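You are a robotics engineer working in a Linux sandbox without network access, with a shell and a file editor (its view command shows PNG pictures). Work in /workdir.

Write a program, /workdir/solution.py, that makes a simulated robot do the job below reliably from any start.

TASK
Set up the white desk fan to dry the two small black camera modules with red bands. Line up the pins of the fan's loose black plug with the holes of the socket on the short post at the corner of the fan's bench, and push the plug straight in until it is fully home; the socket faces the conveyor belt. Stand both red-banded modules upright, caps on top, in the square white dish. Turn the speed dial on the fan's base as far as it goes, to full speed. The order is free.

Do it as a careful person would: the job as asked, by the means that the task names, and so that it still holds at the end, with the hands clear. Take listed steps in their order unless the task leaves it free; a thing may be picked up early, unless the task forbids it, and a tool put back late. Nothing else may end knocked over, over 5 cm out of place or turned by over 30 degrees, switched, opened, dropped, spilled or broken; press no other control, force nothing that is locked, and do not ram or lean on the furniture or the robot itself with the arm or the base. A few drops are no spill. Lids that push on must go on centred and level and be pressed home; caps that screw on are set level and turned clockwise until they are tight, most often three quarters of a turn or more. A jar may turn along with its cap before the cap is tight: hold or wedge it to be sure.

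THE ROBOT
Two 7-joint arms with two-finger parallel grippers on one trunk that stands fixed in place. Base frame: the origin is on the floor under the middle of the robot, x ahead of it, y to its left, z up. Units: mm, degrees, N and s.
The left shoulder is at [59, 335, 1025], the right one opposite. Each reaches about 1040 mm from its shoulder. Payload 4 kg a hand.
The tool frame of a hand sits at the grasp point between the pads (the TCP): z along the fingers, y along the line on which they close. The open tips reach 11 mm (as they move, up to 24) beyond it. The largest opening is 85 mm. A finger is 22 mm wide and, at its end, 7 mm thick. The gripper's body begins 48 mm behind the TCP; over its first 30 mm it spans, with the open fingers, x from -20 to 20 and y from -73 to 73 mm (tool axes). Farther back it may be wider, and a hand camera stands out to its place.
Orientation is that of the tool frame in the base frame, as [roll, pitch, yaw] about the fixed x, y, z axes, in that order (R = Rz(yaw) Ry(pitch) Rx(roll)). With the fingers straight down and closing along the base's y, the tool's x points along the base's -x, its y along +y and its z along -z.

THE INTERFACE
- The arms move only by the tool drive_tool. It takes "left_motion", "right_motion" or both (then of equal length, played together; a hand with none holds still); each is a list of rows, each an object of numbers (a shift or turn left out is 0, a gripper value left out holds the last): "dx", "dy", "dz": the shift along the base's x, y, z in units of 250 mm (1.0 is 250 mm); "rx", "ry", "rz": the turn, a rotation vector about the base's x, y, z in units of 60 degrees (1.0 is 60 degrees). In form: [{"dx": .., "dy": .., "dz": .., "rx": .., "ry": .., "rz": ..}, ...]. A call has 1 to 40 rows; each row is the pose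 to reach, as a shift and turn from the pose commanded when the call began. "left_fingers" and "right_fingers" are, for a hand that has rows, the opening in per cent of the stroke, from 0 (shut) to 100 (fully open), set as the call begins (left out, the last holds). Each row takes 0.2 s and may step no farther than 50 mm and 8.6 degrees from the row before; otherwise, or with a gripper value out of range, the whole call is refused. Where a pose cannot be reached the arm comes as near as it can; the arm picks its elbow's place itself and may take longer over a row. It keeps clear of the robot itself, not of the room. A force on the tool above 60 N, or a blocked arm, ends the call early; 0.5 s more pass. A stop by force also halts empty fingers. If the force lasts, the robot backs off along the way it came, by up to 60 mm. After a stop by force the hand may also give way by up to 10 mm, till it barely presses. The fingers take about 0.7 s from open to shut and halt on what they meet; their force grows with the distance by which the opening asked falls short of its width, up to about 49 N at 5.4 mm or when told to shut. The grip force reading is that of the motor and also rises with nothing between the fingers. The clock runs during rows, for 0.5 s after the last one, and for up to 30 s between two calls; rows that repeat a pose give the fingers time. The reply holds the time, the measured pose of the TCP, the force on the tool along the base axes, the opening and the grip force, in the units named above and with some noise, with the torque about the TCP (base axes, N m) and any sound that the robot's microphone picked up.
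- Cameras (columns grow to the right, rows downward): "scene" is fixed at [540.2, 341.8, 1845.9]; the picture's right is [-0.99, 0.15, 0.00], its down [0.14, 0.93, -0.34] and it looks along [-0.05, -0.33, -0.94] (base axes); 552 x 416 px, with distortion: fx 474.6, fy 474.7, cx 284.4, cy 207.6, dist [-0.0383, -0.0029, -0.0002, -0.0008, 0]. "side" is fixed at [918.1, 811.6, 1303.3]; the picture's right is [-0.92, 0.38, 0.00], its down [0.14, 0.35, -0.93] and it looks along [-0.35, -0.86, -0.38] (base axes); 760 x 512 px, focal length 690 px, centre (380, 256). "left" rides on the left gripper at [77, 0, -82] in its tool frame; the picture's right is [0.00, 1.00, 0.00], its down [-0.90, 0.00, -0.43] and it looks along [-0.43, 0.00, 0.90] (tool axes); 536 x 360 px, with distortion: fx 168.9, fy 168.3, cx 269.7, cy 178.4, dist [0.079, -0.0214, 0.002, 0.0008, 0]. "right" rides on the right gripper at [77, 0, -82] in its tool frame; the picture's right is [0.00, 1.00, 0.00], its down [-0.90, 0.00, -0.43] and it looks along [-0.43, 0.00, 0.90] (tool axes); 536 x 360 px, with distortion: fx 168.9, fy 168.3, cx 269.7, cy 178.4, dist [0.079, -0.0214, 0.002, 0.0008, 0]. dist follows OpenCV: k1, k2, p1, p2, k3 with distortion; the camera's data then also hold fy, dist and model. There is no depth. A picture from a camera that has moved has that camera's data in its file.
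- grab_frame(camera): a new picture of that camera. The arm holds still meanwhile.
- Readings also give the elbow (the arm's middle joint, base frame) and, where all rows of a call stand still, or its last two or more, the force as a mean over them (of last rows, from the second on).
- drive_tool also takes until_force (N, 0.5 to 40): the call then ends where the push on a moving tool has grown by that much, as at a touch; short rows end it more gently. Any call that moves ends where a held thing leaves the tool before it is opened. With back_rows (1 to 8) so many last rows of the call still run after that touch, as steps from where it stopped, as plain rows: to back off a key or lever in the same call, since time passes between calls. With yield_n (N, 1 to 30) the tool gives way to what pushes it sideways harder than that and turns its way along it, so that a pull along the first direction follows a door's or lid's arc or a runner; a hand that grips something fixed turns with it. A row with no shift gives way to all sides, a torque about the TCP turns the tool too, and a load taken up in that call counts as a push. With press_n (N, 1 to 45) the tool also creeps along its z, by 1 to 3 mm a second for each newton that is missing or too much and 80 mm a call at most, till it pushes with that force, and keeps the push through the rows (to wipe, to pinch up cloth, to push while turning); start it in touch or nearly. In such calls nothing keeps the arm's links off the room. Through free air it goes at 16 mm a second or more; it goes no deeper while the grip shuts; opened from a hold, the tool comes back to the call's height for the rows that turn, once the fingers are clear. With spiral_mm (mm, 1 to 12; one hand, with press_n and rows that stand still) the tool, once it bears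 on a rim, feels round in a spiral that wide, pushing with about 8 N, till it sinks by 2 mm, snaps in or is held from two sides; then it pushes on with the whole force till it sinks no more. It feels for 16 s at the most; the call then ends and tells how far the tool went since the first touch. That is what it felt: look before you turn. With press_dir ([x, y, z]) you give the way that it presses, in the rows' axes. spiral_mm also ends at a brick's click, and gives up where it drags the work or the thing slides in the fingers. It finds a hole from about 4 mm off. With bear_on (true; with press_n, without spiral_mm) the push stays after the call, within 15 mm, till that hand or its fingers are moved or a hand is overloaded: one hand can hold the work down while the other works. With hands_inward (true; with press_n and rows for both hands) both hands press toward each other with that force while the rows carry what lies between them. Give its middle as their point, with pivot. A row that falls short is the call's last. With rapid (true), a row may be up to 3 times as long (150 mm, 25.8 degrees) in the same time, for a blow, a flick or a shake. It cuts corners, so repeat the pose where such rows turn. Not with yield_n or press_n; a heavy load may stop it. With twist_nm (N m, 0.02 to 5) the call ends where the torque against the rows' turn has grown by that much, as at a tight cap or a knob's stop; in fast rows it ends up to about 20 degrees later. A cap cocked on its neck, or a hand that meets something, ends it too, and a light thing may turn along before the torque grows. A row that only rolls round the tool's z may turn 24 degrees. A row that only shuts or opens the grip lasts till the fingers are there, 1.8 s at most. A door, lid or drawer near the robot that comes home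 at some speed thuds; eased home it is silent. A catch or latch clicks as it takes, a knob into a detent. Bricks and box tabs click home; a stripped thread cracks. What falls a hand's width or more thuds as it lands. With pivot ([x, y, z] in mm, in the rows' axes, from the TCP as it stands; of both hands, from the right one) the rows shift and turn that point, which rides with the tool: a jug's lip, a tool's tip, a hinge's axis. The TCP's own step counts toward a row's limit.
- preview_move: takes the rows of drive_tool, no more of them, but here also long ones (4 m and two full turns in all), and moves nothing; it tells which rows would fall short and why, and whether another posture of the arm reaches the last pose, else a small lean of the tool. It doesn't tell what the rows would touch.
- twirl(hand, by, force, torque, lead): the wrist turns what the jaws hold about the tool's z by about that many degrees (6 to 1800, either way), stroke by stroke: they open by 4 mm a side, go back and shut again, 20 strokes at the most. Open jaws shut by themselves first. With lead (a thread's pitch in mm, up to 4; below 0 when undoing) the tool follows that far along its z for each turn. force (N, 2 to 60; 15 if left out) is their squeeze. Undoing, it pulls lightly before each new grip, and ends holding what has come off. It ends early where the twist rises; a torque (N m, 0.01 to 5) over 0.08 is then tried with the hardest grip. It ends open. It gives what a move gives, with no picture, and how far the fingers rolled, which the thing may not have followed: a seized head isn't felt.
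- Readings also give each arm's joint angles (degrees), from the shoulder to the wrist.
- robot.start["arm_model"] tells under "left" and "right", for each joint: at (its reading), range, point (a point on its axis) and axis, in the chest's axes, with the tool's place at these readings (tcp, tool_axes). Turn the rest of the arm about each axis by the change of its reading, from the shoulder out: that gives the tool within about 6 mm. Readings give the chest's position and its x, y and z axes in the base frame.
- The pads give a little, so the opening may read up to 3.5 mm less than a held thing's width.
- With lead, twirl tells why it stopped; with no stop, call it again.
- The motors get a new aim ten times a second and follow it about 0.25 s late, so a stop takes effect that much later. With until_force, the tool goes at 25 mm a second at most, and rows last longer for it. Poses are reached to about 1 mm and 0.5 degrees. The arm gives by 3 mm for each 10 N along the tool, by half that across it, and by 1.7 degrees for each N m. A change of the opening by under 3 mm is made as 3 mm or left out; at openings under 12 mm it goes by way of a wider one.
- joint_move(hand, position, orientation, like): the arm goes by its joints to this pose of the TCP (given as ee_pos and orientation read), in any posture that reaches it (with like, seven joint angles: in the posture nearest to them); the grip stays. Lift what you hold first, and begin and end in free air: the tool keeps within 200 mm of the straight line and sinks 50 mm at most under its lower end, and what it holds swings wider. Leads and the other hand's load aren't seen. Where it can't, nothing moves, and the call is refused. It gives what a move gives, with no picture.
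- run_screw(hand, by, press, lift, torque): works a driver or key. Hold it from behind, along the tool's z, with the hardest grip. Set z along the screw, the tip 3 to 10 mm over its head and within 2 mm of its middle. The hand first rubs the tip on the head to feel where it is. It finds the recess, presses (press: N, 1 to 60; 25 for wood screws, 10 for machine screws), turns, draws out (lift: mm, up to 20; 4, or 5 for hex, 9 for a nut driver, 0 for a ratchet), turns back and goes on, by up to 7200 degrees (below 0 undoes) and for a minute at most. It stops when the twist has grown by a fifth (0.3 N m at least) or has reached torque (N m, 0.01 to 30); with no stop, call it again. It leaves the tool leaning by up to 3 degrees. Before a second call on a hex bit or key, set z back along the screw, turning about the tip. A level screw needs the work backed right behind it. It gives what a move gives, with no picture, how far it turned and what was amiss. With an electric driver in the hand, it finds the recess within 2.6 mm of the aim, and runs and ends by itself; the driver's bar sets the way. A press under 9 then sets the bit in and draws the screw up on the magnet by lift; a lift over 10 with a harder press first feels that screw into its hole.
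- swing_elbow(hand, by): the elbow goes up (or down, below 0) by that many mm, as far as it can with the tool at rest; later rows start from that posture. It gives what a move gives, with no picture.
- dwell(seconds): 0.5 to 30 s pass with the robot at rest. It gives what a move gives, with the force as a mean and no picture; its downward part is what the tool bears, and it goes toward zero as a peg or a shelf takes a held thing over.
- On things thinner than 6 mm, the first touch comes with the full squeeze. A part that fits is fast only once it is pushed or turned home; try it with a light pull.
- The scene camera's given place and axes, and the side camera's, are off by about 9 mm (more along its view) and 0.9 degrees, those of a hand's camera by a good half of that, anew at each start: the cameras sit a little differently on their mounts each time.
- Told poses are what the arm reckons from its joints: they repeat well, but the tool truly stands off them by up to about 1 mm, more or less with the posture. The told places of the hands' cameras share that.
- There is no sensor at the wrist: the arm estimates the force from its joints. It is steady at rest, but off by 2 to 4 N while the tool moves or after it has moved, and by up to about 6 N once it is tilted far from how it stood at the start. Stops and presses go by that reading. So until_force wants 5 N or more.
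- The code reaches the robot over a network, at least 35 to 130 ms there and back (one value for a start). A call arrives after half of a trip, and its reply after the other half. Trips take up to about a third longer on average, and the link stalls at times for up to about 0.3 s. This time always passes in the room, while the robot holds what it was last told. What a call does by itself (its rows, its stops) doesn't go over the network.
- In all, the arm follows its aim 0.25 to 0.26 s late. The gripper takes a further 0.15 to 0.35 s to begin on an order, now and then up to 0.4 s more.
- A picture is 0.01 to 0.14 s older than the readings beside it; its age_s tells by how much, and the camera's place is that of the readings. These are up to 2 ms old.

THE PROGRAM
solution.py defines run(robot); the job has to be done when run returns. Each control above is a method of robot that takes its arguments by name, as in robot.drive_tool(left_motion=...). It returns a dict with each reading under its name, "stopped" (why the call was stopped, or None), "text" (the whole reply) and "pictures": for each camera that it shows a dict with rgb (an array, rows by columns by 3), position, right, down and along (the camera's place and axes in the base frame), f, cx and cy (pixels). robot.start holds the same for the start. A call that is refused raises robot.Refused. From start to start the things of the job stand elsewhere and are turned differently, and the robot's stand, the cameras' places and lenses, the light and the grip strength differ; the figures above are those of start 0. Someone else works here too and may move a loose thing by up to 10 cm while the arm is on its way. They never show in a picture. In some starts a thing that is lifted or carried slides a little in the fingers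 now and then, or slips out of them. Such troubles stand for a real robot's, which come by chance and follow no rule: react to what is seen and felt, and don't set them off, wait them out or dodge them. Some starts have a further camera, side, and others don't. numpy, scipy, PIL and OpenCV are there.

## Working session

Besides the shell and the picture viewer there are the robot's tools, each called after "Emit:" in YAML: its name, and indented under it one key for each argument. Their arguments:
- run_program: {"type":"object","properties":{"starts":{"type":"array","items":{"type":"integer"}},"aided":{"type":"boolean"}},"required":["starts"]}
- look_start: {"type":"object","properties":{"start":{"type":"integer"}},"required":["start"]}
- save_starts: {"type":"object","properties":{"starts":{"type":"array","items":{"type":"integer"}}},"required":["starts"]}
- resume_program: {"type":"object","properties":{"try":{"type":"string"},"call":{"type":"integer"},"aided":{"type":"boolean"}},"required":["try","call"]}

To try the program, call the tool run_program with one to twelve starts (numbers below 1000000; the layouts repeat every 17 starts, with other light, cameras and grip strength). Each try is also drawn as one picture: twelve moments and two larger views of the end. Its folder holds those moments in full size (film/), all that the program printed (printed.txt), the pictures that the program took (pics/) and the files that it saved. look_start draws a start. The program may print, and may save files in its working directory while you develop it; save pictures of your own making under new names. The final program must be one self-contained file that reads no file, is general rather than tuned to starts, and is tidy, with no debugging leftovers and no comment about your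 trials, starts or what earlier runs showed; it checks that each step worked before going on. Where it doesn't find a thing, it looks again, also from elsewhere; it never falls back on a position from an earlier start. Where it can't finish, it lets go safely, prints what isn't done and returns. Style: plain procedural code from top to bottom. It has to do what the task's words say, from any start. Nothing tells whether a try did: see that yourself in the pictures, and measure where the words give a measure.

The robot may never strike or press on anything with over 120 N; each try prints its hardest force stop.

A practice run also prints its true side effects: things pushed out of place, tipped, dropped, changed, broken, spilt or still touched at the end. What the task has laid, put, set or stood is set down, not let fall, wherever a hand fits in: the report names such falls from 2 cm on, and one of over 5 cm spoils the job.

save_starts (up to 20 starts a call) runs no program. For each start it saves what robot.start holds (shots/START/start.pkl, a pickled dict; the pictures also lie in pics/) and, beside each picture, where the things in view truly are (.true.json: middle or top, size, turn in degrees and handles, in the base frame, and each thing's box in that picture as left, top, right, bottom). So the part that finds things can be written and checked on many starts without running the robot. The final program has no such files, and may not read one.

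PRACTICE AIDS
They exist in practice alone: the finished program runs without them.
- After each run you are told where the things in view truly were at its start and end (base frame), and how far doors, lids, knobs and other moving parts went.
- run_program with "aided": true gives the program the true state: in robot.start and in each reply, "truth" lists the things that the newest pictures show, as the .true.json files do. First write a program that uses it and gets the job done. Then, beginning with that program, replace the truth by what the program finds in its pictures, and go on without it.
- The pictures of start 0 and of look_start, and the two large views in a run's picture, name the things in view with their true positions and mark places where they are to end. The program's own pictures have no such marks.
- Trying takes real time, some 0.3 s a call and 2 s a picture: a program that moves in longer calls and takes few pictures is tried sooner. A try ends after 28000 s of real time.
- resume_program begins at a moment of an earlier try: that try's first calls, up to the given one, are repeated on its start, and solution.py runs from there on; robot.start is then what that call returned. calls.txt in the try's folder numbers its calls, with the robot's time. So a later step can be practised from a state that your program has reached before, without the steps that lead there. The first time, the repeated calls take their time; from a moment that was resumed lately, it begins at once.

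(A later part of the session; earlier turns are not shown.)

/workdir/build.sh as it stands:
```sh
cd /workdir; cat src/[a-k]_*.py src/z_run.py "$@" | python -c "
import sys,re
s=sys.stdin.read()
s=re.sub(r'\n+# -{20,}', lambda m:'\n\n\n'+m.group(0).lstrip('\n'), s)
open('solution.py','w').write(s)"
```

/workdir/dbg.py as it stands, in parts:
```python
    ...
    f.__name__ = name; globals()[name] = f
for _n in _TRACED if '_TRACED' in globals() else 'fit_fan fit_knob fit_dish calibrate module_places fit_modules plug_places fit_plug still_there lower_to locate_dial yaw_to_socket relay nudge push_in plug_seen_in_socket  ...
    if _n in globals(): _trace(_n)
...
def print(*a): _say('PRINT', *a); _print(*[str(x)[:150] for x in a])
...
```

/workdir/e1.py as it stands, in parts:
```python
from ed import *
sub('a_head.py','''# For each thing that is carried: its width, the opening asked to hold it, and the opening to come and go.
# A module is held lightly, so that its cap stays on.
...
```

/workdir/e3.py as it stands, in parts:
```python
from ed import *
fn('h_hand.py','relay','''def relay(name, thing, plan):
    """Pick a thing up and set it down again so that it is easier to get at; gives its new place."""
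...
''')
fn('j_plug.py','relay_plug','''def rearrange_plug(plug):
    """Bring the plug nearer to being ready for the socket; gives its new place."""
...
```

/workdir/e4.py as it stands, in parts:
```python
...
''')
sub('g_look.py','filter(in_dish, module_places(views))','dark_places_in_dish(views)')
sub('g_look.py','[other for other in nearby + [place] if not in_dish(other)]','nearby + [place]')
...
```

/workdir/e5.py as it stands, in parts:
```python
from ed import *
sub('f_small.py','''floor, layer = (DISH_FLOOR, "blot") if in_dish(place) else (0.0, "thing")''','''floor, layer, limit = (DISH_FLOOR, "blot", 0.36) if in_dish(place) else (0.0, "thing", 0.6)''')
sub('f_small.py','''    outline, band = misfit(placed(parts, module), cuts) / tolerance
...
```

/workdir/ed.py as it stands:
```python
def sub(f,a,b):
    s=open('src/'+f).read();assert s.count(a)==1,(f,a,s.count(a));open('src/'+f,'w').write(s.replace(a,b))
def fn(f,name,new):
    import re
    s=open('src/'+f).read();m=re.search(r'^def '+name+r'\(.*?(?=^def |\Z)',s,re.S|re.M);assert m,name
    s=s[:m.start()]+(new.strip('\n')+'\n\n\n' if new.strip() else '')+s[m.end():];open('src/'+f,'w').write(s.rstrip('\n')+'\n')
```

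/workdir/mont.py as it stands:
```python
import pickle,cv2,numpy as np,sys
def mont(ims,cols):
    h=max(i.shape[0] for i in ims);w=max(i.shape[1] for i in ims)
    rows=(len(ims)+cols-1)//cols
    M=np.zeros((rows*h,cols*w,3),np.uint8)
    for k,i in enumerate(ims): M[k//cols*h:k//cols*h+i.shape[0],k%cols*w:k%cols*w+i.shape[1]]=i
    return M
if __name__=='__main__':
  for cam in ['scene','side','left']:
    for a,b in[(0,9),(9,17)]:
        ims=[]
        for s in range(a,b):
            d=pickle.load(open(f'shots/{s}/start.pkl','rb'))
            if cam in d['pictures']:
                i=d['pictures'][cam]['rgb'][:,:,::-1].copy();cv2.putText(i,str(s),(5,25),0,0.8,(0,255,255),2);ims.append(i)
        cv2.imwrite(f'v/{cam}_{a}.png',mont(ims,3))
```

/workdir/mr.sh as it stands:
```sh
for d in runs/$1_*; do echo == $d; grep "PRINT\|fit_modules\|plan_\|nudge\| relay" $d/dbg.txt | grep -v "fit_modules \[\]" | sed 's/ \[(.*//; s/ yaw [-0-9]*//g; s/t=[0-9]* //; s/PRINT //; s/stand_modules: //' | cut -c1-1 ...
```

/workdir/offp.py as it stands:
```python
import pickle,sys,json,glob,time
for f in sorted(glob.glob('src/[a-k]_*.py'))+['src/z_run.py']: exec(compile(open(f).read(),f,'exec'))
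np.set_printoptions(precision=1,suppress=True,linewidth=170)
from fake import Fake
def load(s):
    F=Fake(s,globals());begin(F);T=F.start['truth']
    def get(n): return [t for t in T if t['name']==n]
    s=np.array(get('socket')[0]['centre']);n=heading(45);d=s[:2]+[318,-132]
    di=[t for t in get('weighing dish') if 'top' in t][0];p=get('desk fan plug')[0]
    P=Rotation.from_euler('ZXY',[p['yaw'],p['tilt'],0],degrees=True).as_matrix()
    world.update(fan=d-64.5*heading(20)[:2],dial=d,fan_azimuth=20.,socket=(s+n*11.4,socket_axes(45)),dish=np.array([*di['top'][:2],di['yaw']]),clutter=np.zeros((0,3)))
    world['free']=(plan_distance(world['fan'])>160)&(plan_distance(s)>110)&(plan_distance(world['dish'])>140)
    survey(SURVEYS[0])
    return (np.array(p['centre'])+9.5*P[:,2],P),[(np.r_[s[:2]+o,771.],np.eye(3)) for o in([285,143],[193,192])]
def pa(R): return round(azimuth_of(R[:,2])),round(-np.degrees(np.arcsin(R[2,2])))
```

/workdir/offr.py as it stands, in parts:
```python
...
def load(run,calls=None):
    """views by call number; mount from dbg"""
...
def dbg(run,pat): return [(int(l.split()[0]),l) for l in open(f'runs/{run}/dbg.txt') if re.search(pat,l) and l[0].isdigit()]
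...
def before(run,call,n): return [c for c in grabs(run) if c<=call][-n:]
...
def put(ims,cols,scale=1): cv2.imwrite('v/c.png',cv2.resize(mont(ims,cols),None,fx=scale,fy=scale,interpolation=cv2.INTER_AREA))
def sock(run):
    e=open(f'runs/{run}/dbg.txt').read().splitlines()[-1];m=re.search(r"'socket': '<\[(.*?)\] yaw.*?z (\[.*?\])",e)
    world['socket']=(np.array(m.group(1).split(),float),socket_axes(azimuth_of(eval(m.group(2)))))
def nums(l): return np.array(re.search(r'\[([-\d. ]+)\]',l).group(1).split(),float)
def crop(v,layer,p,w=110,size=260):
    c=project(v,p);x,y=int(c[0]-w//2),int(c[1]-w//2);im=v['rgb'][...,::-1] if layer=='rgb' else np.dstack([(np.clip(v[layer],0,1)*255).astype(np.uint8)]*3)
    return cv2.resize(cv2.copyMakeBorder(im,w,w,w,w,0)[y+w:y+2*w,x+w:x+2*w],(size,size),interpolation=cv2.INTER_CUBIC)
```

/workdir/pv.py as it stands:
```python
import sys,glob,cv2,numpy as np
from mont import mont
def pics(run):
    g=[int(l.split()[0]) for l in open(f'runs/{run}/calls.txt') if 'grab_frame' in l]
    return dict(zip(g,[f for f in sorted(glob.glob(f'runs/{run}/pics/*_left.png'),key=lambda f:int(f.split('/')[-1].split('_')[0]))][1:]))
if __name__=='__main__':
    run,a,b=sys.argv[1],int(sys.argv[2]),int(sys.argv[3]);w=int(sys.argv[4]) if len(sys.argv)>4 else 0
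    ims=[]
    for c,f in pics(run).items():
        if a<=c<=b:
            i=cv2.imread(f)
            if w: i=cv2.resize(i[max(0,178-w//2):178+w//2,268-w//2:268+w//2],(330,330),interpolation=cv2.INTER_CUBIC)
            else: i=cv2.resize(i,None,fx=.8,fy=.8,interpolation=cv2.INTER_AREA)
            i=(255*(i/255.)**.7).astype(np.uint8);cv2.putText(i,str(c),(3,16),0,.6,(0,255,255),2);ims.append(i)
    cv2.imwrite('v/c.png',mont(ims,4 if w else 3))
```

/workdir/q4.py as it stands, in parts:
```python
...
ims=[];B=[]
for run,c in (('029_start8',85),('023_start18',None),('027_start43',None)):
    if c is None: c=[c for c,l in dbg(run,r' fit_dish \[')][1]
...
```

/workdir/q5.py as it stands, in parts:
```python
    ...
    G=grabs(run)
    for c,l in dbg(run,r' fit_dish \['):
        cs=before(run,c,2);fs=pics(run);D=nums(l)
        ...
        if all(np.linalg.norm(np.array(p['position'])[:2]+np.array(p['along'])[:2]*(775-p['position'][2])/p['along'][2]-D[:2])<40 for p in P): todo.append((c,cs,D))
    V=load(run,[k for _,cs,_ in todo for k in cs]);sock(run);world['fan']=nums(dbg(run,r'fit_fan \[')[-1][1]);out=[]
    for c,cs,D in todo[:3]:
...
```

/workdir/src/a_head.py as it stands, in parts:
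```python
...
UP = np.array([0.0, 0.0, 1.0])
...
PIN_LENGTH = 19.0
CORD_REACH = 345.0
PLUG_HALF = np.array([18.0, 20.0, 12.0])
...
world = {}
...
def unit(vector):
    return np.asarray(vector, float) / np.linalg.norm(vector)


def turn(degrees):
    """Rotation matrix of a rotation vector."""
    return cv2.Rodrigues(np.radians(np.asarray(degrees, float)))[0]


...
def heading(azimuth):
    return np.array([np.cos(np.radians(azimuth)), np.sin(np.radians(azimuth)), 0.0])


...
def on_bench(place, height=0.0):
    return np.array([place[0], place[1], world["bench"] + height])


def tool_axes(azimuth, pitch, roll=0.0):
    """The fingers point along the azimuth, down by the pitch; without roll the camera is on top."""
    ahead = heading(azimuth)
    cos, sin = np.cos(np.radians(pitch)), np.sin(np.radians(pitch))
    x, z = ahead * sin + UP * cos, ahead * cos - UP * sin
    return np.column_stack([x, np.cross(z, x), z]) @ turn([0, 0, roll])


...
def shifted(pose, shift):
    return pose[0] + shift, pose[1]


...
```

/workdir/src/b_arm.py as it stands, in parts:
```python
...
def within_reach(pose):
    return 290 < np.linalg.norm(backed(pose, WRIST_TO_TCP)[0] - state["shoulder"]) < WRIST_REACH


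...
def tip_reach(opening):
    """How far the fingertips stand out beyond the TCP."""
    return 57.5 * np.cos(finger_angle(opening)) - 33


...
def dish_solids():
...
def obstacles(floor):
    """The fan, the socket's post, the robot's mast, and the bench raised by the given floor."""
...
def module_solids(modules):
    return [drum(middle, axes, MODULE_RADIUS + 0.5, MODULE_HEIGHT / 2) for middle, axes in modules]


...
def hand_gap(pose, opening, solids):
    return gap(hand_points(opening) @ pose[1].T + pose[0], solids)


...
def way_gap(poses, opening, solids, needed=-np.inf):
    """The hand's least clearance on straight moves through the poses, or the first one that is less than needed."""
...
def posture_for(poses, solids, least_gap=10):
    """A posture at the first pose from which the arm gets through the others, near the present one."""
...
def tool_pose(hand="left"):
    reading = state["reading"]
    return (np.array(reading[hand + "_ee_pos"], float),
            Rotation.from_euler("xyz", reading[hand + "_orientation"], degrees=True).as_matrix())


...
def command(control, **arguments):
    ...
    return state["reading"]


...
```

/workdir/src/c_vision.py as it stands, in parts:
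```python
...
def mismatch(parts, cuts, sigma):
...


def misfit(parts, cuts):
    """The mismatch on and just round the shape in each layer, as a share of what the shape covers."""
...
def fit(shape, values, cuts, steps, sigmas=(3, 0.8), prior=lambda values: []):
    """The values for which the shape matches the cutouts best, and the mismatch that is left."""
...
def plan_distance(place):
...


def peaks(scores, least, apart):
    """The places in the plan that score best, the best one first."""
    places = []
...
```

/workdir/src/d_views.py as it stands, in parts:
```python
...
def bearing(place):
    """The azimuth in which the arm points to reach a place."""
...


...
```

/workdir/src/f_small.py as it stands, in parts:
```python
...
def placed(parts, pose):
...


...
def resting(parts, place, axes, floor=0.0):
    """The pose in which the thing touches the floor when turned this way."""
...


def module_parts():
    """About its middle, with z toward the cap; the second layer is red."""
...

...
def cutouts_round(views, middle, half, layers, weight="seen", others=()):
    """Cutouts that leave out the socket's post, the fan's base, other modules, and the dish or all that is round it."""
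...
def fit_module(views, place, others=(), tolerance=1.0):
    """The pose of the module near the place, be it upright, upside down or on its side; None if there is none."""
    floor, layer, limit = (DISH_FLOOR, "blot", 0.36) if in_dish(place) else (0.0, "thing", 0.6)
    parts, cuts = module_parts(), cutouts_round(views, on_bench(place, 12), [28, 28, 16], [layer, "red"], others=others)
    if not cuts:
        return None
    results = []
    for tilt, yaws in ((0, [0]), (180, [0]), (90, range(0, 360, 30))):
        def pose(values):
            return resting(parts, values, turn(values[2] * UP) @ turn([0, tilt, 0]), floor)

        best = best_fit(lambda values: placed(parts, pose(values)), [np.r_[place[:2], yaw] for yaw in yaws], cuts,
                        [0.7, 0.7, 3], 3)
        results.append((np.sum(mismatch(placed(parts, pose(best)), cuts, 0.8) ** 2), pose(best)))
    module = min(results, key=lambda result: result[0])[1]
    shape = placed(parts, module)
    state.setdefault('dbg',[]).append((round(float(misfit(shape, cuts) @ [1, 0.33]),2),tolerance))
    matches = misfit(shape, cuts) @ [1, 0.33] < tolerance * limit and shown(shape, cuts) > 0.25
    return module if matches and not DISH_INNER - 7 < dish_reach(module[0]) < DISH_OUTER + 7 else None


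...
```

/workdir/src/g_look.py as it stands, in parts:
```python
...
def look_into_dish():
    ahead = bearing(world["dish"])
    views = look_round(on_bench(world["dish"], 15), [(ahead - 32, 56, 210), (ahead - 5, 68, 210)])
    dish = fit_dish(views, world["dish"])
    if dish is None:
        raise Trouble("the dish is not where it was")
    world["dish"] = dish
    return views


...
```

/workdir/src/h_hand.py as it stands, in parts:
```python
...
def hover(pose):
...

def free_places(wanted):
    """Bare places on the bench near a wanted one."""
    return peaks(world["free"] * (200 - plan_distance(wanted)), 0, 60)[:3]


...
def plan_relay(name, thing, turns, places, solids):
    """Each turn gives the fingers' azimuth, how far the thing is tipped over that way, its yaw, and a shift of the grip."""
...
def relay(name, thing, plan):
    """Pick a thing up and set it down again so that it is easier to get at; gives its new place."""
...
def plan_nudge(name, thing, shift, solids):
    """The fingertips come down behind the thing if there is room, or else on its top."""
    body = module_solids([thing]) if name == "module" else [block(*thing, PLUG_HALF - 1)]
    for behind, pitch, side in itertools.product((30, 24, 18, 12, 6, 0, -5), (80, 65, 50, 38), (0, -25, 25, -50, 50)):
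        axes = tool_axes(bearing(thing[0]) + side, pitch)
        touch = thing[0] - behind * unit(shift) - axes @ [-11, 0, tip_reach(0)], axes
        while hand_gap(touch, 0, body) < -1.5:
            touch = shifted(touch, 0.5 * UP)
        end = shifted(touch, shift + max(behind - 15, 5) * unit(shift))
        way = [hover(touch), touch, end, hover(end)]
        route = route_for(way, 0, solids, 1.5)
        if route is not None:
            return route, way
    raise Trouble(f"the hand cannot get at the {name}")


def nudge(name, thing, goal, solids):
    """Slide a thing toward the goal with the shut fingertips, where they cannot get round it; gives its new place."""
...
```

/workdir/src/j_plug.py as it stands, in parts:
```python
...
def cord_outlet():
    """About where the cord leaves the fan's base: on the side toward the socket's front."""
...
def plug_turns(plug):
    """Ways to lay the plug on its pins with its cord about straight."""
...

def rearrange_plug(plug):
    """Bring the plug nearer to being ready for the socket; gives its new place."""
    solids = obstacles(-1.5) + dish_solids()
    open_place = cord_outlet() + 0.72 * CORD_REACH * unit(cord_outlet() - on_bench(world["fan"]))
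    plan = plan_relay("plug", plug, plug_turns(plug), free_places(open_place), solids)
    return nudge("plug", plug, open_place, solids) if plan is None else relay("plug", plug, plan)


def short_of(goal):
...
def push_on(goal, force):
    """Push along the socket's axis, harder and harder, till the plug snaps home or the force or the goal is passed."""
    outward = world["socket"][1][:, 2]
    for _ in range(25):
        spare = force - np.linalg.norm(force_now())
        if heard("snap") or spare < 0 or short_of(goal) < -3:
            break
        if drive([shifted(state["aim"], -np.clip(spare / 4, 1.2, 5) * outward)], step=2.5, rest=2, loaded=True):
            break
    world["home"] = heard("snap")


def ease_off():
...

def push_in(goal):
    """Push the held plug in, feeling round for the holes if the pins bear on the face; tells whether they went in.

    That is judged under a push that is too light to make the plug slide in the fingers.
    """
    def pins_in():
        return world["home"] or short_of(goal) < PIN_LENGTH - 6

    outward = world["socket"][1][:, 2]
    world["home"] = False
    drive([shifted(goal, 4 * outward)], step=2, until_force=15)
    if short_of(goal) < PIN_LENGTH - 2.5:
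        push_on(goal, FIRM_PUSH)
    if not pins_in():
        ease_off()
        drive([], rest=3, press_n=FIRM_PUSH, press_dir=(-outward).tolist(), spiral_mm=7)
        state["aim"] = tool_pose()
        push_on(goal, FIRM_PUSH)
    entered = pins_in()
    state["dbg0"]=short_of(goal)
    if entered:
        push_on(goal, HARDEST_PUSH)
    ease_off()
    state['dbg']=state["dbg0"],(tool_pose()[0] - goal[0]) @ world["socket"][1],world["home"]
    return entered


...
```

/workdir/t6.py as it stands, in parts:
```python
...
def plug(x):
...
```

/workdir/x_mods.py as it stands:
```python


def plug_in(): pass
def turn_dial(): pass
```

```bash
cd /workdir && cat > q7.py <<'E'
exec(open('offr.py').read())
ims=[]
for run,c,p in (('030_start0',109,[837,75]),('029_start8',85,[795,72]),('029_start3',114,[788,34])):
    cs=before(run,c,2);V=load(run,cs);sock(run);world['fan']=nums(dbg(run,r'fit_fan \[')[-1][1])
    world['dish']=nums([l for k,l in dbg(run,r'fit_dish \[') if k<=c][-1]);views=[V[k] for k in cs]
    parts=module_parts();cuts=cutouts_round(views,on_bench(p,12),[28,28,16],['blot','red'])
    for tilt in (0,180):
        pose=lambda v:resting(parts,v,turn([0,tilt,0]),3)
        b,e=fit(lambda v:placed(parts,pose(v)),p,cuts,[.7,.7]);sh=placed(parts,pose(b))
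        print(run,tilt,b,(mismatch(sh,cuts,.8).reshape(-1,2)**2).sum(0),misfit(sh,cuts))
    ims+=[crop(v,l,on_bench(p,12),60,200) for l in('rgb','blot','red') for v in views]
put(ims,6)
E
python q7.py
```

```text
030_start0 0 [837.4   75.21] [636.7  170.73] [0.08 0.36]
030_start0 180 [835.32  77.26] [623.33 178.16] [0.06 0.44]
029_start8 0 [796.99  70.3 ] [89.89 20.13] [0.1  0.36]
029_start8 180 [794.62  72.97] [95.23 25.6 ] [0.13 0.45]
029_start3 0 [787.64  34.71] [192.41  85.06] [0.1  0.39]
029_start3 180 [786.47  35.68] [203.53  86.18] [0.11 0.4 ]
```

View /workdir/v/c.png

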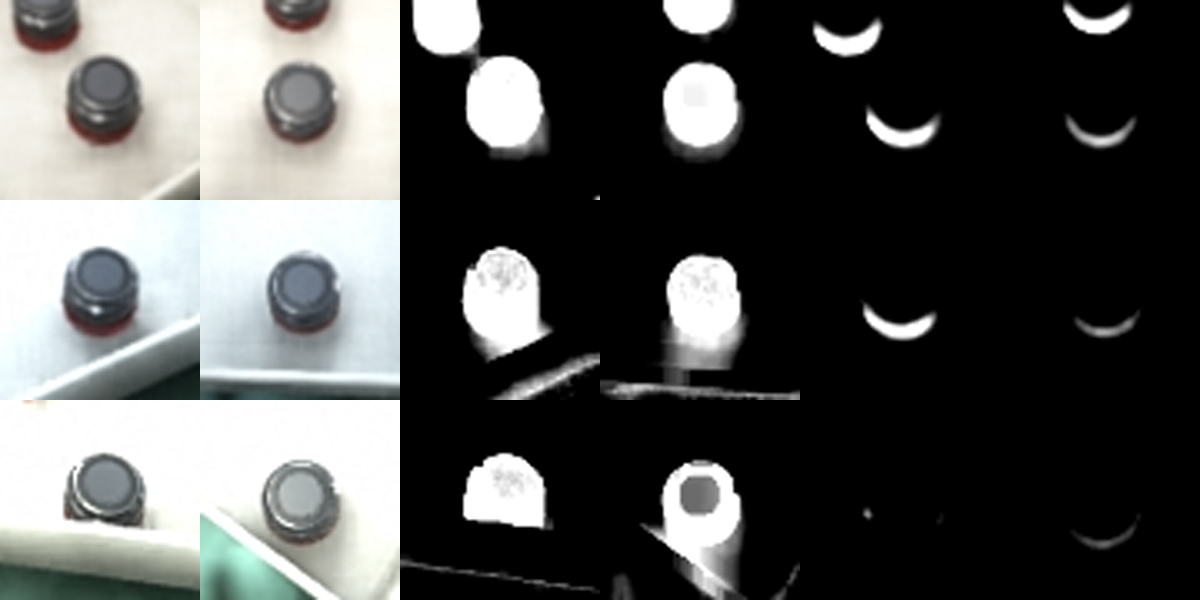

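```bash
cd /workdir && python - <<'E'
from ed import *
sub('g_look.py','[(ahead - 32, 56, 210), (ahead - 5, 68, 210)]','[(ahead - 55, 42, 230), (ahead - 30, 56, 210), (ahead - 5, 68, 210)]')
sub('f_small.py','for tilt, yaws in ((0, [0]), (180, [0]), (90, range(0, 360, 30))):','for tilt, yaws, doubt in ((0, [0], 1.0), (180, [0], 1.08), (90, range(0, 360, 30), 1.0)):')
sub('f_small.py','results.append((np.sum(','results.append((doubt * np.sum(')
E
cat > q8.py <<'E'
exec(open('offp.py').read())
load(4);m=(np.array([843.9,-26.9,776.3]),turn(226*UP)@turn([0,90,0]));solids=obstacles(-1.5)+dish_solids();body=module_solids([m])
shift=on_bench(world['dish'])+15*heading(bearing(world['dish']))-on_bench(m[0]);shift=unit(shift)*45
for behind in (6,0,-5,-9):
  for pitch in (65,57,50,44,38):
    o=[]
    for side in (0,-25,25):
        axes=tool_axes(bearing(m[0])+side,pitch);t=m[0]-behind*unit(shift)-axes@[-11,0,tip_reach(0)],axes
        while hand_gap(t,0,body)<-1.5: t=shifted(t,.5*UP)
        e=shifted(t,shift*1.1);way=[hover(t),t,e,hover(e)]
        o.append(f"{hand_gap(t,0,solids):5.1f} {way_gap(way,0,solids):5.1f} {int(within_reach(t))}{int(within_reach(e))} {int(posture_for(way,solids) is not None)}")
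    print(behind,pitch,' | '.join(o))
E
python q8.py
```

```text
6 65  -1.3  -1.3 10 0 |   0.8   0.8 00 0 |  -1.9  -1.9 00 0
6 57  -2.3  -2.3 10 1 |  -0.4  -0.4 10 0 |  -2.5  -5.1 10 0
6 50  -2.8  -2.8 11 0 |  -1.5  -1.5 11 1 |  -3.0  -5.3 11 0
6 44  -2.2  -2.2 11 0 |  -2.3  -2.3 11 1 |  -2.6 -14.9 11 0
6 38  -2.8  -2.8 11 1 |  -3.0  -3.0 11 1 |  -4.0 -14.9 11 0
0 65   3.7   3.7 00 0 |   5.0   5.0 00 0 |   3.5   3.5 00 0
0 57   1.9   1.9 10 0 |   2.8   2.8 10 0 |   2.4  -4.8 10 0
0 50   0.6   0.6 11 0 |   0.8   0.8 11 1 |  -0.3  -5.2 10 0
0 44  -0.5  -0.5 11 0 |  -0.5  -0.5 11 1 |  -3.2 -14.3 11 0
0 38  -1.8  -1.8 11 1 |  -1.7  -1.7 11 1 |  -3.8 -13.7 11 0
-5 65   7.2   7.2 00 0 |   8.8   8.8 00 0 |   7.4   7.4 00 0
-5 57   5.4   5.4 10 0 |   6.5   6.5 10 0 |   6.2  -2.4 10 0
-5 50   4.0   4.0 11 0 |   4.1   4.1 10 1 |  -2.0  -5.4 10 0
-5 44   2.7   2.7 11 0 |   2.2   2.2 11 1 |  -5.3 -14.2 11 0
-5 38   1.0   1.0 11 1 |   0.5   0.5 11 1 |  -3.8 -14.6 11 0
-9 65  10.4  10.4 00 0 |  10.8  10.8 00 0 |  10.8  10.8 00 0
-9 57   7.8   7.8 10 0 |   7.9   7.9 10 0 |   9.7  -1.1 10 0
-9 50   5.6   5.6 11 0 |   5.5   5.5 10 0 |   0.2  -5.2 10 0
-9 44   3.8   3.8 11 0 |   3.4   3.4 11 1 |  -3.2 -12.0 11 0
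-9 38   2.4   2.4 11 1 |   1.3   1.3 11 1 |  -4.2 -13.5 11 0
```

```bash
cd /workdir && python - <<'E'
from ed import *
sub('h_hand.py','''    for behind, pitch, side in itertools.product((30, 24, 18, 12, 6, 0, -5), (80, 65, 50, 38), (0, -25, 25, -50, 50)):''','''    for behind, pitch, side in itertools.product((30, 24, 18, 12, 6, 0, -5), range(80, 35, -6), (0, -15, 15, -30, 40)):''')
sub('h_hand.py','''        while hand_gap(touch, 0, body) < -1.5:
            touch = shifted(touch, 0.5 * UP)
''','''        while (overlap := -hand_gap(touch, 0, body)) > 1.5:
            touch = shifted(touch, (overlap - 1.2) * UP)
''')
E
cat > fresh.py <<'E'
"""fresh.py run -> x_fresh.py: lets the whole program start afresh from a resumed moment of that run."""
import pickle,sys,base64,zlib
st,_=pickle.load(open(f'runs/{sys.argv[1]}/log.pkl','rb'));st.pop('truth',None)
blob=base64.b64encode(zlib.compress(pickle.dumps(st))).decode()
open('x_fresh.py','w').write(f'''

_REPLAY = True
_begin = begin
def begin(robot):
    import pickle,zlib,base64
    now, robot.start = robot.start, pickle.loads(zlib.decompress(base64.b64decode("{blob}")))
    global drive
    real, drive = drive, lambda *a, **k: None
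    _begin(robot); drive = real
    command("dwell", seconds=0.5)
''')
E
python fresh.py 030_start4; bash build.sh dbg.py x_fresh.py x_mods.py; grep -n "slipped" runs/030_start4/dbg.txt; sed -n 64,72p runs/030_start4/calls.txt | tr '\n' ';'
```

```text
25:66 t=147 PRINT stand_modules: slipped
64 143.2 s drive_tool;65 145.2 s drive_tool;66 147.4 s drive_tool;67 149.4 s drive_tool;68 151.4 s drive_tool;69 154.2 s joint_move;70 157.8 s joint_move;71 160.8 s joint_move;72 160.9 s grab_frame;
```

Emit:
resume_program:
  try: "030_start4"
  call: 68
  aided: true

```text
start 4: the program ran to its end; ended at 793 s after 258 calls; force stops 0; side effects: none; picture: runs/031_start4/film.png
truly, at the start (base frame, mm): desk fan plug middle [724.0, 90.0, 778.0], turned -159.0 degrees; socket middle [352.0, -1.0, 845.0], turned 135.0 degrees; red-banded reject module middle [636.0, 141.0, 770.0], turned 135.0 degrees; weighing dish top [882.0, -59.0, 763.0], turned -152.0 degrees; red-banded reject module middle [544.0, 191.0, 770.0], turned 135.0 degrees; desk fan speed dial middle [669.0, -133.0, 807.0], turned to 0.0 degrees (shut 0.0, open 120.0); desk fan vanes middle [643.0, -143.0, 1025.0], turned to -0.0 degrees (shut 0.0, open 180.0); round cap middle [544.0, 191.0, 777.0], turned 135.0 degrees; desk fan middle [604.0, -157.0, 959.0], turned 110.0 degrees; round cap middle [636.0, 141.0, 777.0], turned 135.0 degrees
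truly, at the end (base frame, mm): desk fan plug middle [724.0, 90.0, 778.0], turned -159.0 degrees; socket middle [352.0, -1.0, 845.0], turned 135.0 degrees; red-banded reject module middle [909.0, -73.0, 774.0], turned -111.0 degrees; weighing dish top [882.0, -59.0, 763.0], turned -152.0 degrees; red-banded reject module middle [881.0, -47.0, 774.0], turned 135.0 degrees; desk fan speed dial middle [669.0, -133.0, 807.0], turned to 0.0 degrees (shut 0.0, open 120.0); desk fan vanes middle [643.0, -143.0, 1025.0], turned to -0.0 degrees (shut 0.0, open 180.0)
truly, parts that move: desk fan speed dial turns from 0 (shut) to 120 (open) degrees: 0 at the start, 0 to 0 on the way, 0 at the end; desk fan vanes turns from 0 (shut) to 180 (open) degrees: -0 at the start, -0 to -0 on the way, -0 at the end; belt speed dial turns from 0 (shut) to 180 (open) degrees: 0 at the start, 0 to 0 on the way, 0 at the end; emergency stop knob slides from 0 (shut) to 7 (open) mm: 0 at the start, 0 to 0 on the way, 0 at the end; belt main switch turns from 0 (shut) to 90 (open) degrees: 0 at the start, 0 to 0 on the way, 0 at the end
stand_modules: fewer than two modules stand in the dish
All done.
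```

```bash
cd /workdir && d=$(ls -d runs/031*); grep "PRINT\|fit_modules\|plan_\|nudge\| relay\|STOP" $d/dbg.txt | grep -v "fit_modules \[\]" | sed 's/ \[(.*//; s/ yaw [-0-9]*//g; s/t=[0-9]* //; s/PRINT //; s/stand_modules: //' | cut -c1-170 | head -30
```

```text
37 fit_modules [<[843.7 -27.3 776.3] z [-0.71, -0.71, 0.0]>]
45 fit_modules [<[544.8 190.9 771.3] z [0.0, 0.0, 1.0]>]
45 plan_relay False 
55 nudge [879.9 -54.1 776.3] 
62 fit_modules [<[846.5 -29.1 776.3] z [-0.7, -0.71, 0.0]>]
62 plan_relay False 
68 nudge [882.5 -56.1 776.3] 
75 fit_modules [<[846.3 -28.9 776.3] z [-0.7, -0.72, 0.0]>]
75 plan_relay False 
81 nudge [882.4 -55.8 776.3] 
88 fit_modules [<[846.2 -29.4 776.3] z [-0.71, -0.7, 0.0]>]
88 plan_relay False 
94 nudge [882.4 -56.1 776.3] 
101 fit_modules [<[850.9 -33.  776.3] z [-0.71, -0.7, 0.0]>]
101 plan_relay False 
107 nudge [887.2 -59.7 776.3] 
114 fit_modules [<[862.4 -42.4 776.3] z [-0.69, -0.72, 0.0]>]
114 plan_relay False 
120 nudge [895.8 -66.  776.3] 
127 fit_modules [<[893.8 -61.9 776.3] z [-0.66, -0.75, 0.0]>]
127 plan_relay True 
136 drive_tool STOP stopped in row 8 (left hand): the force on the tool changed by as much as was asked;   [549.6 249.  791.1] [0.1 4.2 3.6] 22.4
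139 relay [563.  237.  773.3] 
147 fit_modules [<[563.6 237.2 773.3] z [-0.69, -0.73, 0.0]>, <[545.1 190.7 771.3] z [0.0, 0.0, 1.0]>]
147 plan_move_to_dish True 
159 drive_tool STOP stopped in row 9 (left hand): the force on the tool changed by as much as was asked;   [876.5 -44.3 800.7] [-2.7  2.3  3. ] 25.2
169 fit_modules [<[881.1 -47.8 774.3] z [0.0, 0.0, 1.0]>]
169 plan_relay True 
181 drive_tool STOP stopped in row 8 (left hand): the force on the tool changed by as much as was asked;   [550.1 239.5 789.6] [-2.4  3.4  2.5] 25.2
184 relay [563.  237.  771.3] 
```

```bash
cd /workdir && python - <<'E'
from ed import *
sub('j_plug.py','''def push_in(goal):''','''def held_sideways():
    """Whether the socket keeps the plug in the fingers from being moved along its face."""
    here = tool_pose()
    resisted = drive([shifted(here, 6 * world["socket"][1][:, 0])], step=1, rest=2, until_force=9) is not None
    drive([here], rest=2)
    return resisted


def push_in(goal):''')
sub('j_plug.py','''world["home"]
    return entered
''','''world["home"]
    return entered and (world["home"] or held_sideways())
''')
E
sed -i "s/relay nudge push_in/relay nudge held_sideways push_in/" dbg.py
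cat > x_plug.py <<'E'


def stand_modules(): pass
def turn_dial(): pass
E
python fresh.py 028_start0; bash build.sh dbg.py x_fresh.py x_plug.py; sed -n 128,140p runs/028_start0/dbg.txt | cut -c1-100; cat > pr.sh <<'E'
for d in runs/$1_*; do echo == $d; grep "PRINT\|fit_plug\|plan_\|nudge\| relay\|STOP\|push_in\|held_side\|press_home\|still_there\|heard" $d/dbg.txt | sed 's/> ((.*/>/; s/t=[0-9]* //; s/PRINT //; s/plug_in: //; s/stopped in row.*asked;//' | cut -c1-150 | head -${2:-30}; done
E
```

```text
273 t=626 PRINT TEST DROP plug 24 58 [510. 111. 848.]
305 t=655 drive_tool STOP stopped in row 7 (left hand): the force on the tool changed by as much as 
307 t=658 drive_tool   ['the left tool went since the first touch: [-0.7, 0.5, 6.2]'] [433.6  79.9 8
315 t=685 push_in False ((23.80269584200789), ([ 0.7 ,  7.76, 23.73]), False)
315 t=685 PRINT plug_in: the pins did not go into the holes
348 t=718 drive_tool STOP stopped in row 4 (left hand): the force on the tool changed by as much as 
349 t=719 drive_tool STOP stopped in row 3 (left hand): the force on the tool changed by as much as 
349 t=720 lower_to 10.771470633594276 
355 t=731 plug_seen_in_socket False ((0.672634), (0.74279726))
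357 t=732 calibrate 1 
359 t=735 calibrate 2 
362 t=740 calibrate 3 
364 t=743 calibrate 4 
```

Emit:
resume_program:
  try: "028_start0"
  call: 364
  aided: true

```text
start 0: the program ran to its end; ended at 1474 s after 333 calls; force stops 0; side effects: reject module tipped; picture: runs/032_start0/film.png
truly, at the start (base frame, mm): desk fan plug middle [523.0, 122.0, 780.0], turned -83.0 degrees; socket middle [387.0, 34.0, 845.0], turned 135.0 degrees; red-banded reject module middle [672.0, 177.0, 770.0], turned 135.0 degrees; weighing dish top [857.0, 65.0, 763.0], turned 74.0 degrees; red-banded reject module middle [580.0, 226.0, 770.0], turned 135.0 degrees; desk fan speed dial middle [705.0, -98.0, 807.0], turned to 0.0 degrees (shut 0.0, open 120.0); desk fan vanes middle [678.0, -108.0, 1025.0], turned to -0.0 degrees (shut 0.0, open 180.0); round cap middle [580.0, 226.0, 777.0], turned 135.0 degrees; desk fan middle [639.0, -122.0, 959.0], turned 110.0 degrees; desk fan cord middle [507.0, 46.0, 774.0]; round cap middle [672.0, 177.0, 777.0], turned 135.0 degrees
truly, at the end (base frame, mm): desk fan plug middle [397.0, 44.0, 845.0], turned 135.0 degrees; socket middle [387.0, 34.0, 845.0], turned 135.0 degrees; red-banded reject module middle [805.0, 68.0, 777.0], turned -109.0 degrees; weighing dish top [857.0, 65.0, 763.0], turned 74.0 degrees; red-banded reject module middle [580.0, 226.0, 770.0], turned 135.0 degrees; desk fan speed dial middle [684.0, -47.0, 807.0], turned to 0.0 degrees (shut 0.0, open 120.0); desk fan vanes middle [656.0, -52.0, 1025.0], turned to -4.4 degrees (shut 0.0, open 180.0); desk fan cord middle [493.0, 59.0, 797.0]; round cap middle [580.0, 226.0, 777.0], turned 135.0 degrees; desk fan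 middle [615.0, -60.0, 959.0], turned 101.0 degrees
truly, parts that move: desk fan speed dial turns from 0 (shut) to 120 (open) degrees: 0 at the start, 0 to 0 on the way, 0 at the end; desk fan vanes turns from 0 (shut) to 180 (open) degrees: -0 at the start, -5.6 to 0.9 on the way, -4.4 at the end; belt speed dial turns from 0 (shut) to 180 (open) degrees: 0 at the start, 0 to 0 on the way, 0 at the end; emergency stop knob slides from 0 (shut) to 7 (open) mm: 0 at the start, 0 to 0 on the way, 0 at the end
plug_in: something holds the plug back
plug_in: something holds the plug back
plug_in: something holds the plug back
plug_in: something holds the plug back
plug_in: the hand was stopped while carrying the plug
All done.
```

```bash
cd /workdir && bash pr.sh 032; python fresh.py 028_start3; bash build.sh dbg.py x_fresh.py x_plug.py
```

```text
== runs/032_start0
39 fit_plug <[495.7 135.8 782.4] yaw 0 z [-0.92, -0.01, 0.4]>
45 fit_plug <[495.6 135.7 782.9] yaw 0 z [-0.92, -0.01, 0.39]>
45 plan_plugging False 
45 plan_relay True 
50 still_there True [0.03]
57 something holds the plug back
60 drive_tool STOP    [485.6 136.6 813.6] [-0.5 -0.9  1.6] 41.4
79 fit_plug <[494.4 140.4 781.4] yaw -13 z [-0.91, 0.23, 0.34]>
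86 fit_plug <[494.5 140.2 781.2] yaw -13 z [-0.91, 0.24, 0.33]>
86 plan_plugging False 
86 plan_relay True 
90 still_there True [0.04]
97 something holds the plug back
100 drive_tool STOP    [485.1 143.4 812. ] [ 0.  -1.4 -0.5] 40.3
120 fit_plug <[491.1 143.7 781. ] yaw -26 z [-0.85, 0.41, 0.33]>
127 fit_plug <[491.1 143.6 780.9] yaw -26 z [-0.84, 0.42, 0.33]>
127 plan_plugging False 
127 plan_relay True 
130 still_there True [0.04]
137 something holds the plug back
140 drive_tool STOP    [482.7 147.9 811.5] [-0.6 -1.1  1.2] 40.0
163 fit_plug <[488.6 146.2 781.2] yaw -33 z [-0.79, 0.52, 0.33]>
170 fit_plug <[488.6 146.2 781.6] yaw -33 z [-0.79, 0.52, 0.33]>
170 plan_plugging False 
170 plan_relay True 
173 still_there True [0.04]
180 something holds the plug back
183 drive_tool STOP    [480.8 152.  811.4] [-0.6 -0.5 -2.3] 40.0
203 fit_plug <[489.1 147.4 781.1] yaw -39 z [-0.73, 0.6, 0.32]>
213 fit_plug <[489.1 147.3 781.4] yaw -40 z [-0.71, 0.62, 0.33]>
```

Emit:
resume_program:
  try: "028_start3"
  call: 337
  aided: true

```text
start 3: the program ran to its end; ended at 1175 s after 199 calls; force stops 0; side effects: reject module tipped; picture: runs/033_start3/film.png
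truly, at the start (base frame, mm): desk fan plug middle [494.0, 99.0, 779.0], turned -100.0 degrees; socket middle [352.0, -1.0, 845.0], turned 135.0 degrees; red-banded reject module middle [636.0, 141.0, 770.0], turned 135.0 degrees; weighing dish top [830.0, 6.0, 763.0], turned 118.0 degrees; red-banded reject module middle [544.0, 191.0, 770.0], turned 135.0 degrees; desk fan speed dial middle [669.0, -133.0, 807.0], turned to 0.0 degrees (shut 0.0, open 120.0); desk fan vanes middle [643.0, -143.0, 1025.0], turned to -0.0 degrees (shut 0.0, open 180.0); desk fan middle [604.0, -157.0, 959.0], turned 110.0 degrees; round cap middle [544.0, 191.0, 777.0], turned 135.0 degrees; desk fan cord middle [482.0, 28.0, 773.0]; round cap middle [636.0, 141.0, 777.0], turned 135.0 degrees
truly, at the end (base frame, mm): desk fan plug middle [362.0, 8.0, 845.0], turned 135.0 degrees; socket middle [352.0, -1.0, 845.0], turned 135.0 degrees; red-banded reject module middle [825.0, 30.0, 777.0], turned -159.0 degrees; weighing dish top [830.0, 6.0, 763.0], turned 118.0 degrees; red-banded reject module middle [544.0, 191.0, 770.0], turned 135.0 degrees; desk fan speed dial middle [669.0, -133.0, 807.0], turned to 0.0 degrees (shut 0.0, open 120.0); round cap middle [544.0, 191.0, 777.0], turned 135.0 degrees; desk fan cord middle [464.0, 3.0, 773.0]; desk fan vanes middle [643.0, -143.0, 1025.0], turned to 0.0 degrees (shut 0.0, open 180.0)
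truly, parts that move: desk fan speed dial turns from 0 (shut) to 120 (open) degrees: 0 at the start, 0 to 0 on the way, 0 at the end; desk fan vanes turns from 0 (shut) to 180 (open) degrees: -0 at the start, -0 to -0 on the way, 0 at the end; belt speed dial turns from 0 (shut) to 180 (open) degrees: 0 at the start, 0 to 0 on the way, 0 at the end; belt main switch turns from 0 (shut) to 90 (open) degrees: 0 at the start, 0 to 0 on the way, 0 at the end; belt stop button slides from 0 (shut) to 4 (open) mm: -0 at the start, -0 to -0 on the way, -0 at the end
plug_in: the plug slipped out of the fingers
plug_in: the plug slipped out of the fingers
All done.
```

```bash
cd /workdir && bash pr.sh 033
```

```text
== runs/033_start3
41 fit_plug <[519.6  48.6 780.8] yaw -103 z [-0.92, -0.4, -0.0]>
49 fit_plug None (([0.52]), (0.031246055), ([2736.82, 2798.75, 2804.8 , 2769.54]))
58 fit_plug None (([0.43]), (0.39567867), ([949.86, 939.4 , 934.76, 887.6 ]))
75 fit_plug <[543.9 102.2 784. ] yaw 72 z [-0.78, 0.16, 0.61]>
81 fit_plug <[543.6 102.1 783.9] yaw 73 z [-0.77, 0.22, 0.6]>
81 plan_plugging False 
81 plan_relay True 
85 still_there True [0.06]
88 drive_tool STOP stopped in row 4 (left hand): the held thing left the tool; the commanded pose is now  [516.6 115.5 842.9] [ 0.1 -0.3 -1.8] 0.0
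88 the plug slipped out of the fingers
109 fit_plug <[515.5 110.1 783.7] yaw 77 z [-0.65, 0.11, 0.75]>
115 fit_plug <[515.2 110.  783.7] yaw 77 z [-0.66, 0.12, 0.74]>
115 plan_plugging False 
115 plan_relay True 
119 still_there True [0.04]
125 drive_tool STOP    [490.5 170.  808.3] [ 3.3 -1.1 -0.7] 36.0
126 drive_tool STOP    [490.5 170.  808.2] [ 3.3  0.3 -1.4] 36.0
129 relay [488.  177.  788.8] 
137 fit_plug <[490.9 172.3 791.6] yaw 42 z [-0.11, 0.08, 0.99]>
142 fit_plug <[491.1 172.2 792.3] yaw 42 z [-0.14, 0.03, 0.99]>
142 plan_plugging True 
147 still_there True [0.06]
150 drive_tool STOP stopped in row 2 (left hand): the held thing left the tool; the commanded pose is now  [485.5 176.4 837.9] [ 1.9 -0.5 -1.3] 0.0
150 the plug slipped out of the fingers
167 fit_plug <[495.8 168.9 791.1] yaw 43 z [-0.1, 0.14, 0.98]>
171 fit_plug <[496.  169.  792.3] yaw 43 z [-0.19, 0.03, 0.98]>
171 plan_plugging True 
176 still_there True [0.07]
184 drive_tool STOP    [395.7  42.1 849.4] [ 3.4  1.6 -1. ] 36.5
186 drive_tool STOP stopped in row 3 (left hand): it sank and bears again, or is held from two sides; the ['the left tool went since the first touch: 
```

```bash
cd /workdir && sed -n '45,$p' runs/032_start0/dbg.txt | grep "PRINT\|fit_fan\| relay\|yaw_to\|push_in\|STOP" | sed 's/stopped in row/row/; s/t=[0-9]* //' | cut -c1-130 | uniq -f1 | sed -n '1,26p'; grep "relay \|push_in" runs/033_start3/dbg.txt; python pv.py 032_start0 50 75; ls runs/032_start0
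```

```text
137 PRINT plug_in: something holds the plug back
140 drive_tool STOP row 8 (left hand): the force on the tool changed by as much as was asked;   [482.7 147.9 811.5] [-0.6 -1.1  1.
155 fit_fan [ 637.  -113.1] [0.06]
170 yaw_to_socket 165.5536574579604 
180 PRINT plug_in: something holds the plug back
183 drive_tool STOP row 8 (left hand): the force on the tool changed by as much as was asked;   [480.8 152.  811.4] [-0.6 -0.5 -2.
195 fit_fan [ 636.1 -110.4] [0.07]
213 yaw_to_socket 168.318166104297 
222 PRINT plug_in: the hand was stopped while carrying the plug
225 drive_tool STOP row 8 (left hand): the force on the tool changed by as much as was asked;   [481.1 154.6 811.7] [-1.5  0.8  1.
236 fit_fan [631.7 -96.9] [0.07]
244 fit_fan [632.8 -96.3] [0.04]
258 yaw_to_socket 169.36211074767584 
270 drive_tool STOP row 8 (left hand): the force on the tool changed by as much as was asked;   [551.7 282.7 812.1] [-0.6 -0.7  0.
273 relay [533.  300.  792.1] 
291 yaw_to_socket 155.81506104649887 
307 drive_tool STOP row 10 (left hand): the force on the tool changed by as much as was asked;  [430.6  75.8 850.4] [ 0.6  1.6 -1.
309 drive_tool STOP row 3 (left hand): it sank and bears again, or is held from two sides; the ['the left tool went since the firs
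323 push_in True ((12.461022999143982), ([ 0.53, -0.29, -1.54]), True)
333 PRINT All done.
81 t=897 plan_relay True 
115 t=977 plan_relay True 
129 t=1011 relay [488.  177.  788.8] 
187 t=1147 push_in True ((1.5232830261697943), ([-0.24, -0.14,  1.45]), True)
calls.txt
dbg.txt
film
film.png
pics
printed.txt
solution.py
```

View /workdir/runs/032_start0/film.png

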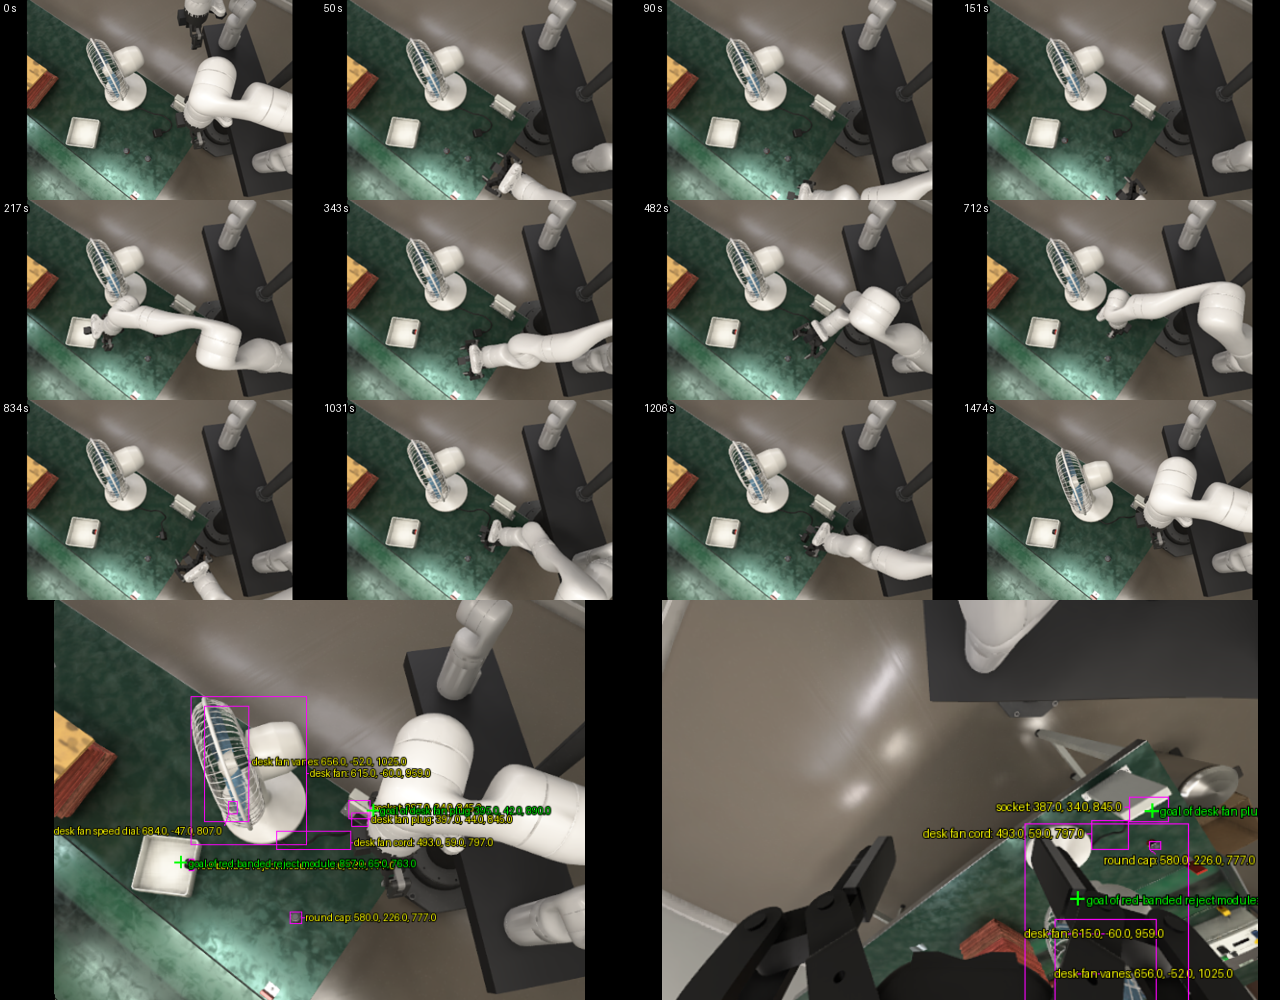

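```bash
cd /workdir && python - <<'E'
from ed import *
fn('h_hand.py','free_places','''def free_places(wanted, allowed=True):
    """Bare places on the bench near a wanted one."""
    return peaks(world["free"] * allowed * (200 - plan_distance(wanted)), 0, 60)[:3]
''')
fn('j_plug.py','rearrange_plug','''def rearrange_plug(plug):
    """Bring the plug nearer to being ready for the socket, keeping its cord slack; gives its new place."""
    solids, outlet = obstacles(-1.5) + dish_solids(), cord_outlet()
    open_place = outlet + CORD_SLACK * unit(outlet - on_bench(world["fan"]))
    places = free_places(open_place, plan_distance(outlet) < CORD_SLACK + 10) + [plug[0]]
    plan = plan_relay("plug", plug, plug_turns(plug), places, solids)
    return nudge("plug", plug, open_place, solids) if plan is None else relay("plug", plug, plan)
''')
sub('a_head.py','CORD_REACH = 345.0','CORD_REACH, CORD_SLACK = 345.0, 248.0')
E
cat > x_weak.py <<'E'


_push_in = push_in
def push_in(goal):
    global FIRM_PUSH, HARDEST_PUSH
    keep = FIRM_PUSH, HARDEST_PUSH
    FIRM_PUSH, HARDEST_PUSH = 26, 20
    try: return _push_in(goal)
    finally: FIRM_PUSH, HARDEST_PUSH = keep
E
bash build.sh dbg.py x_weak.py x_plug.py
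```

```text
(no output)
```

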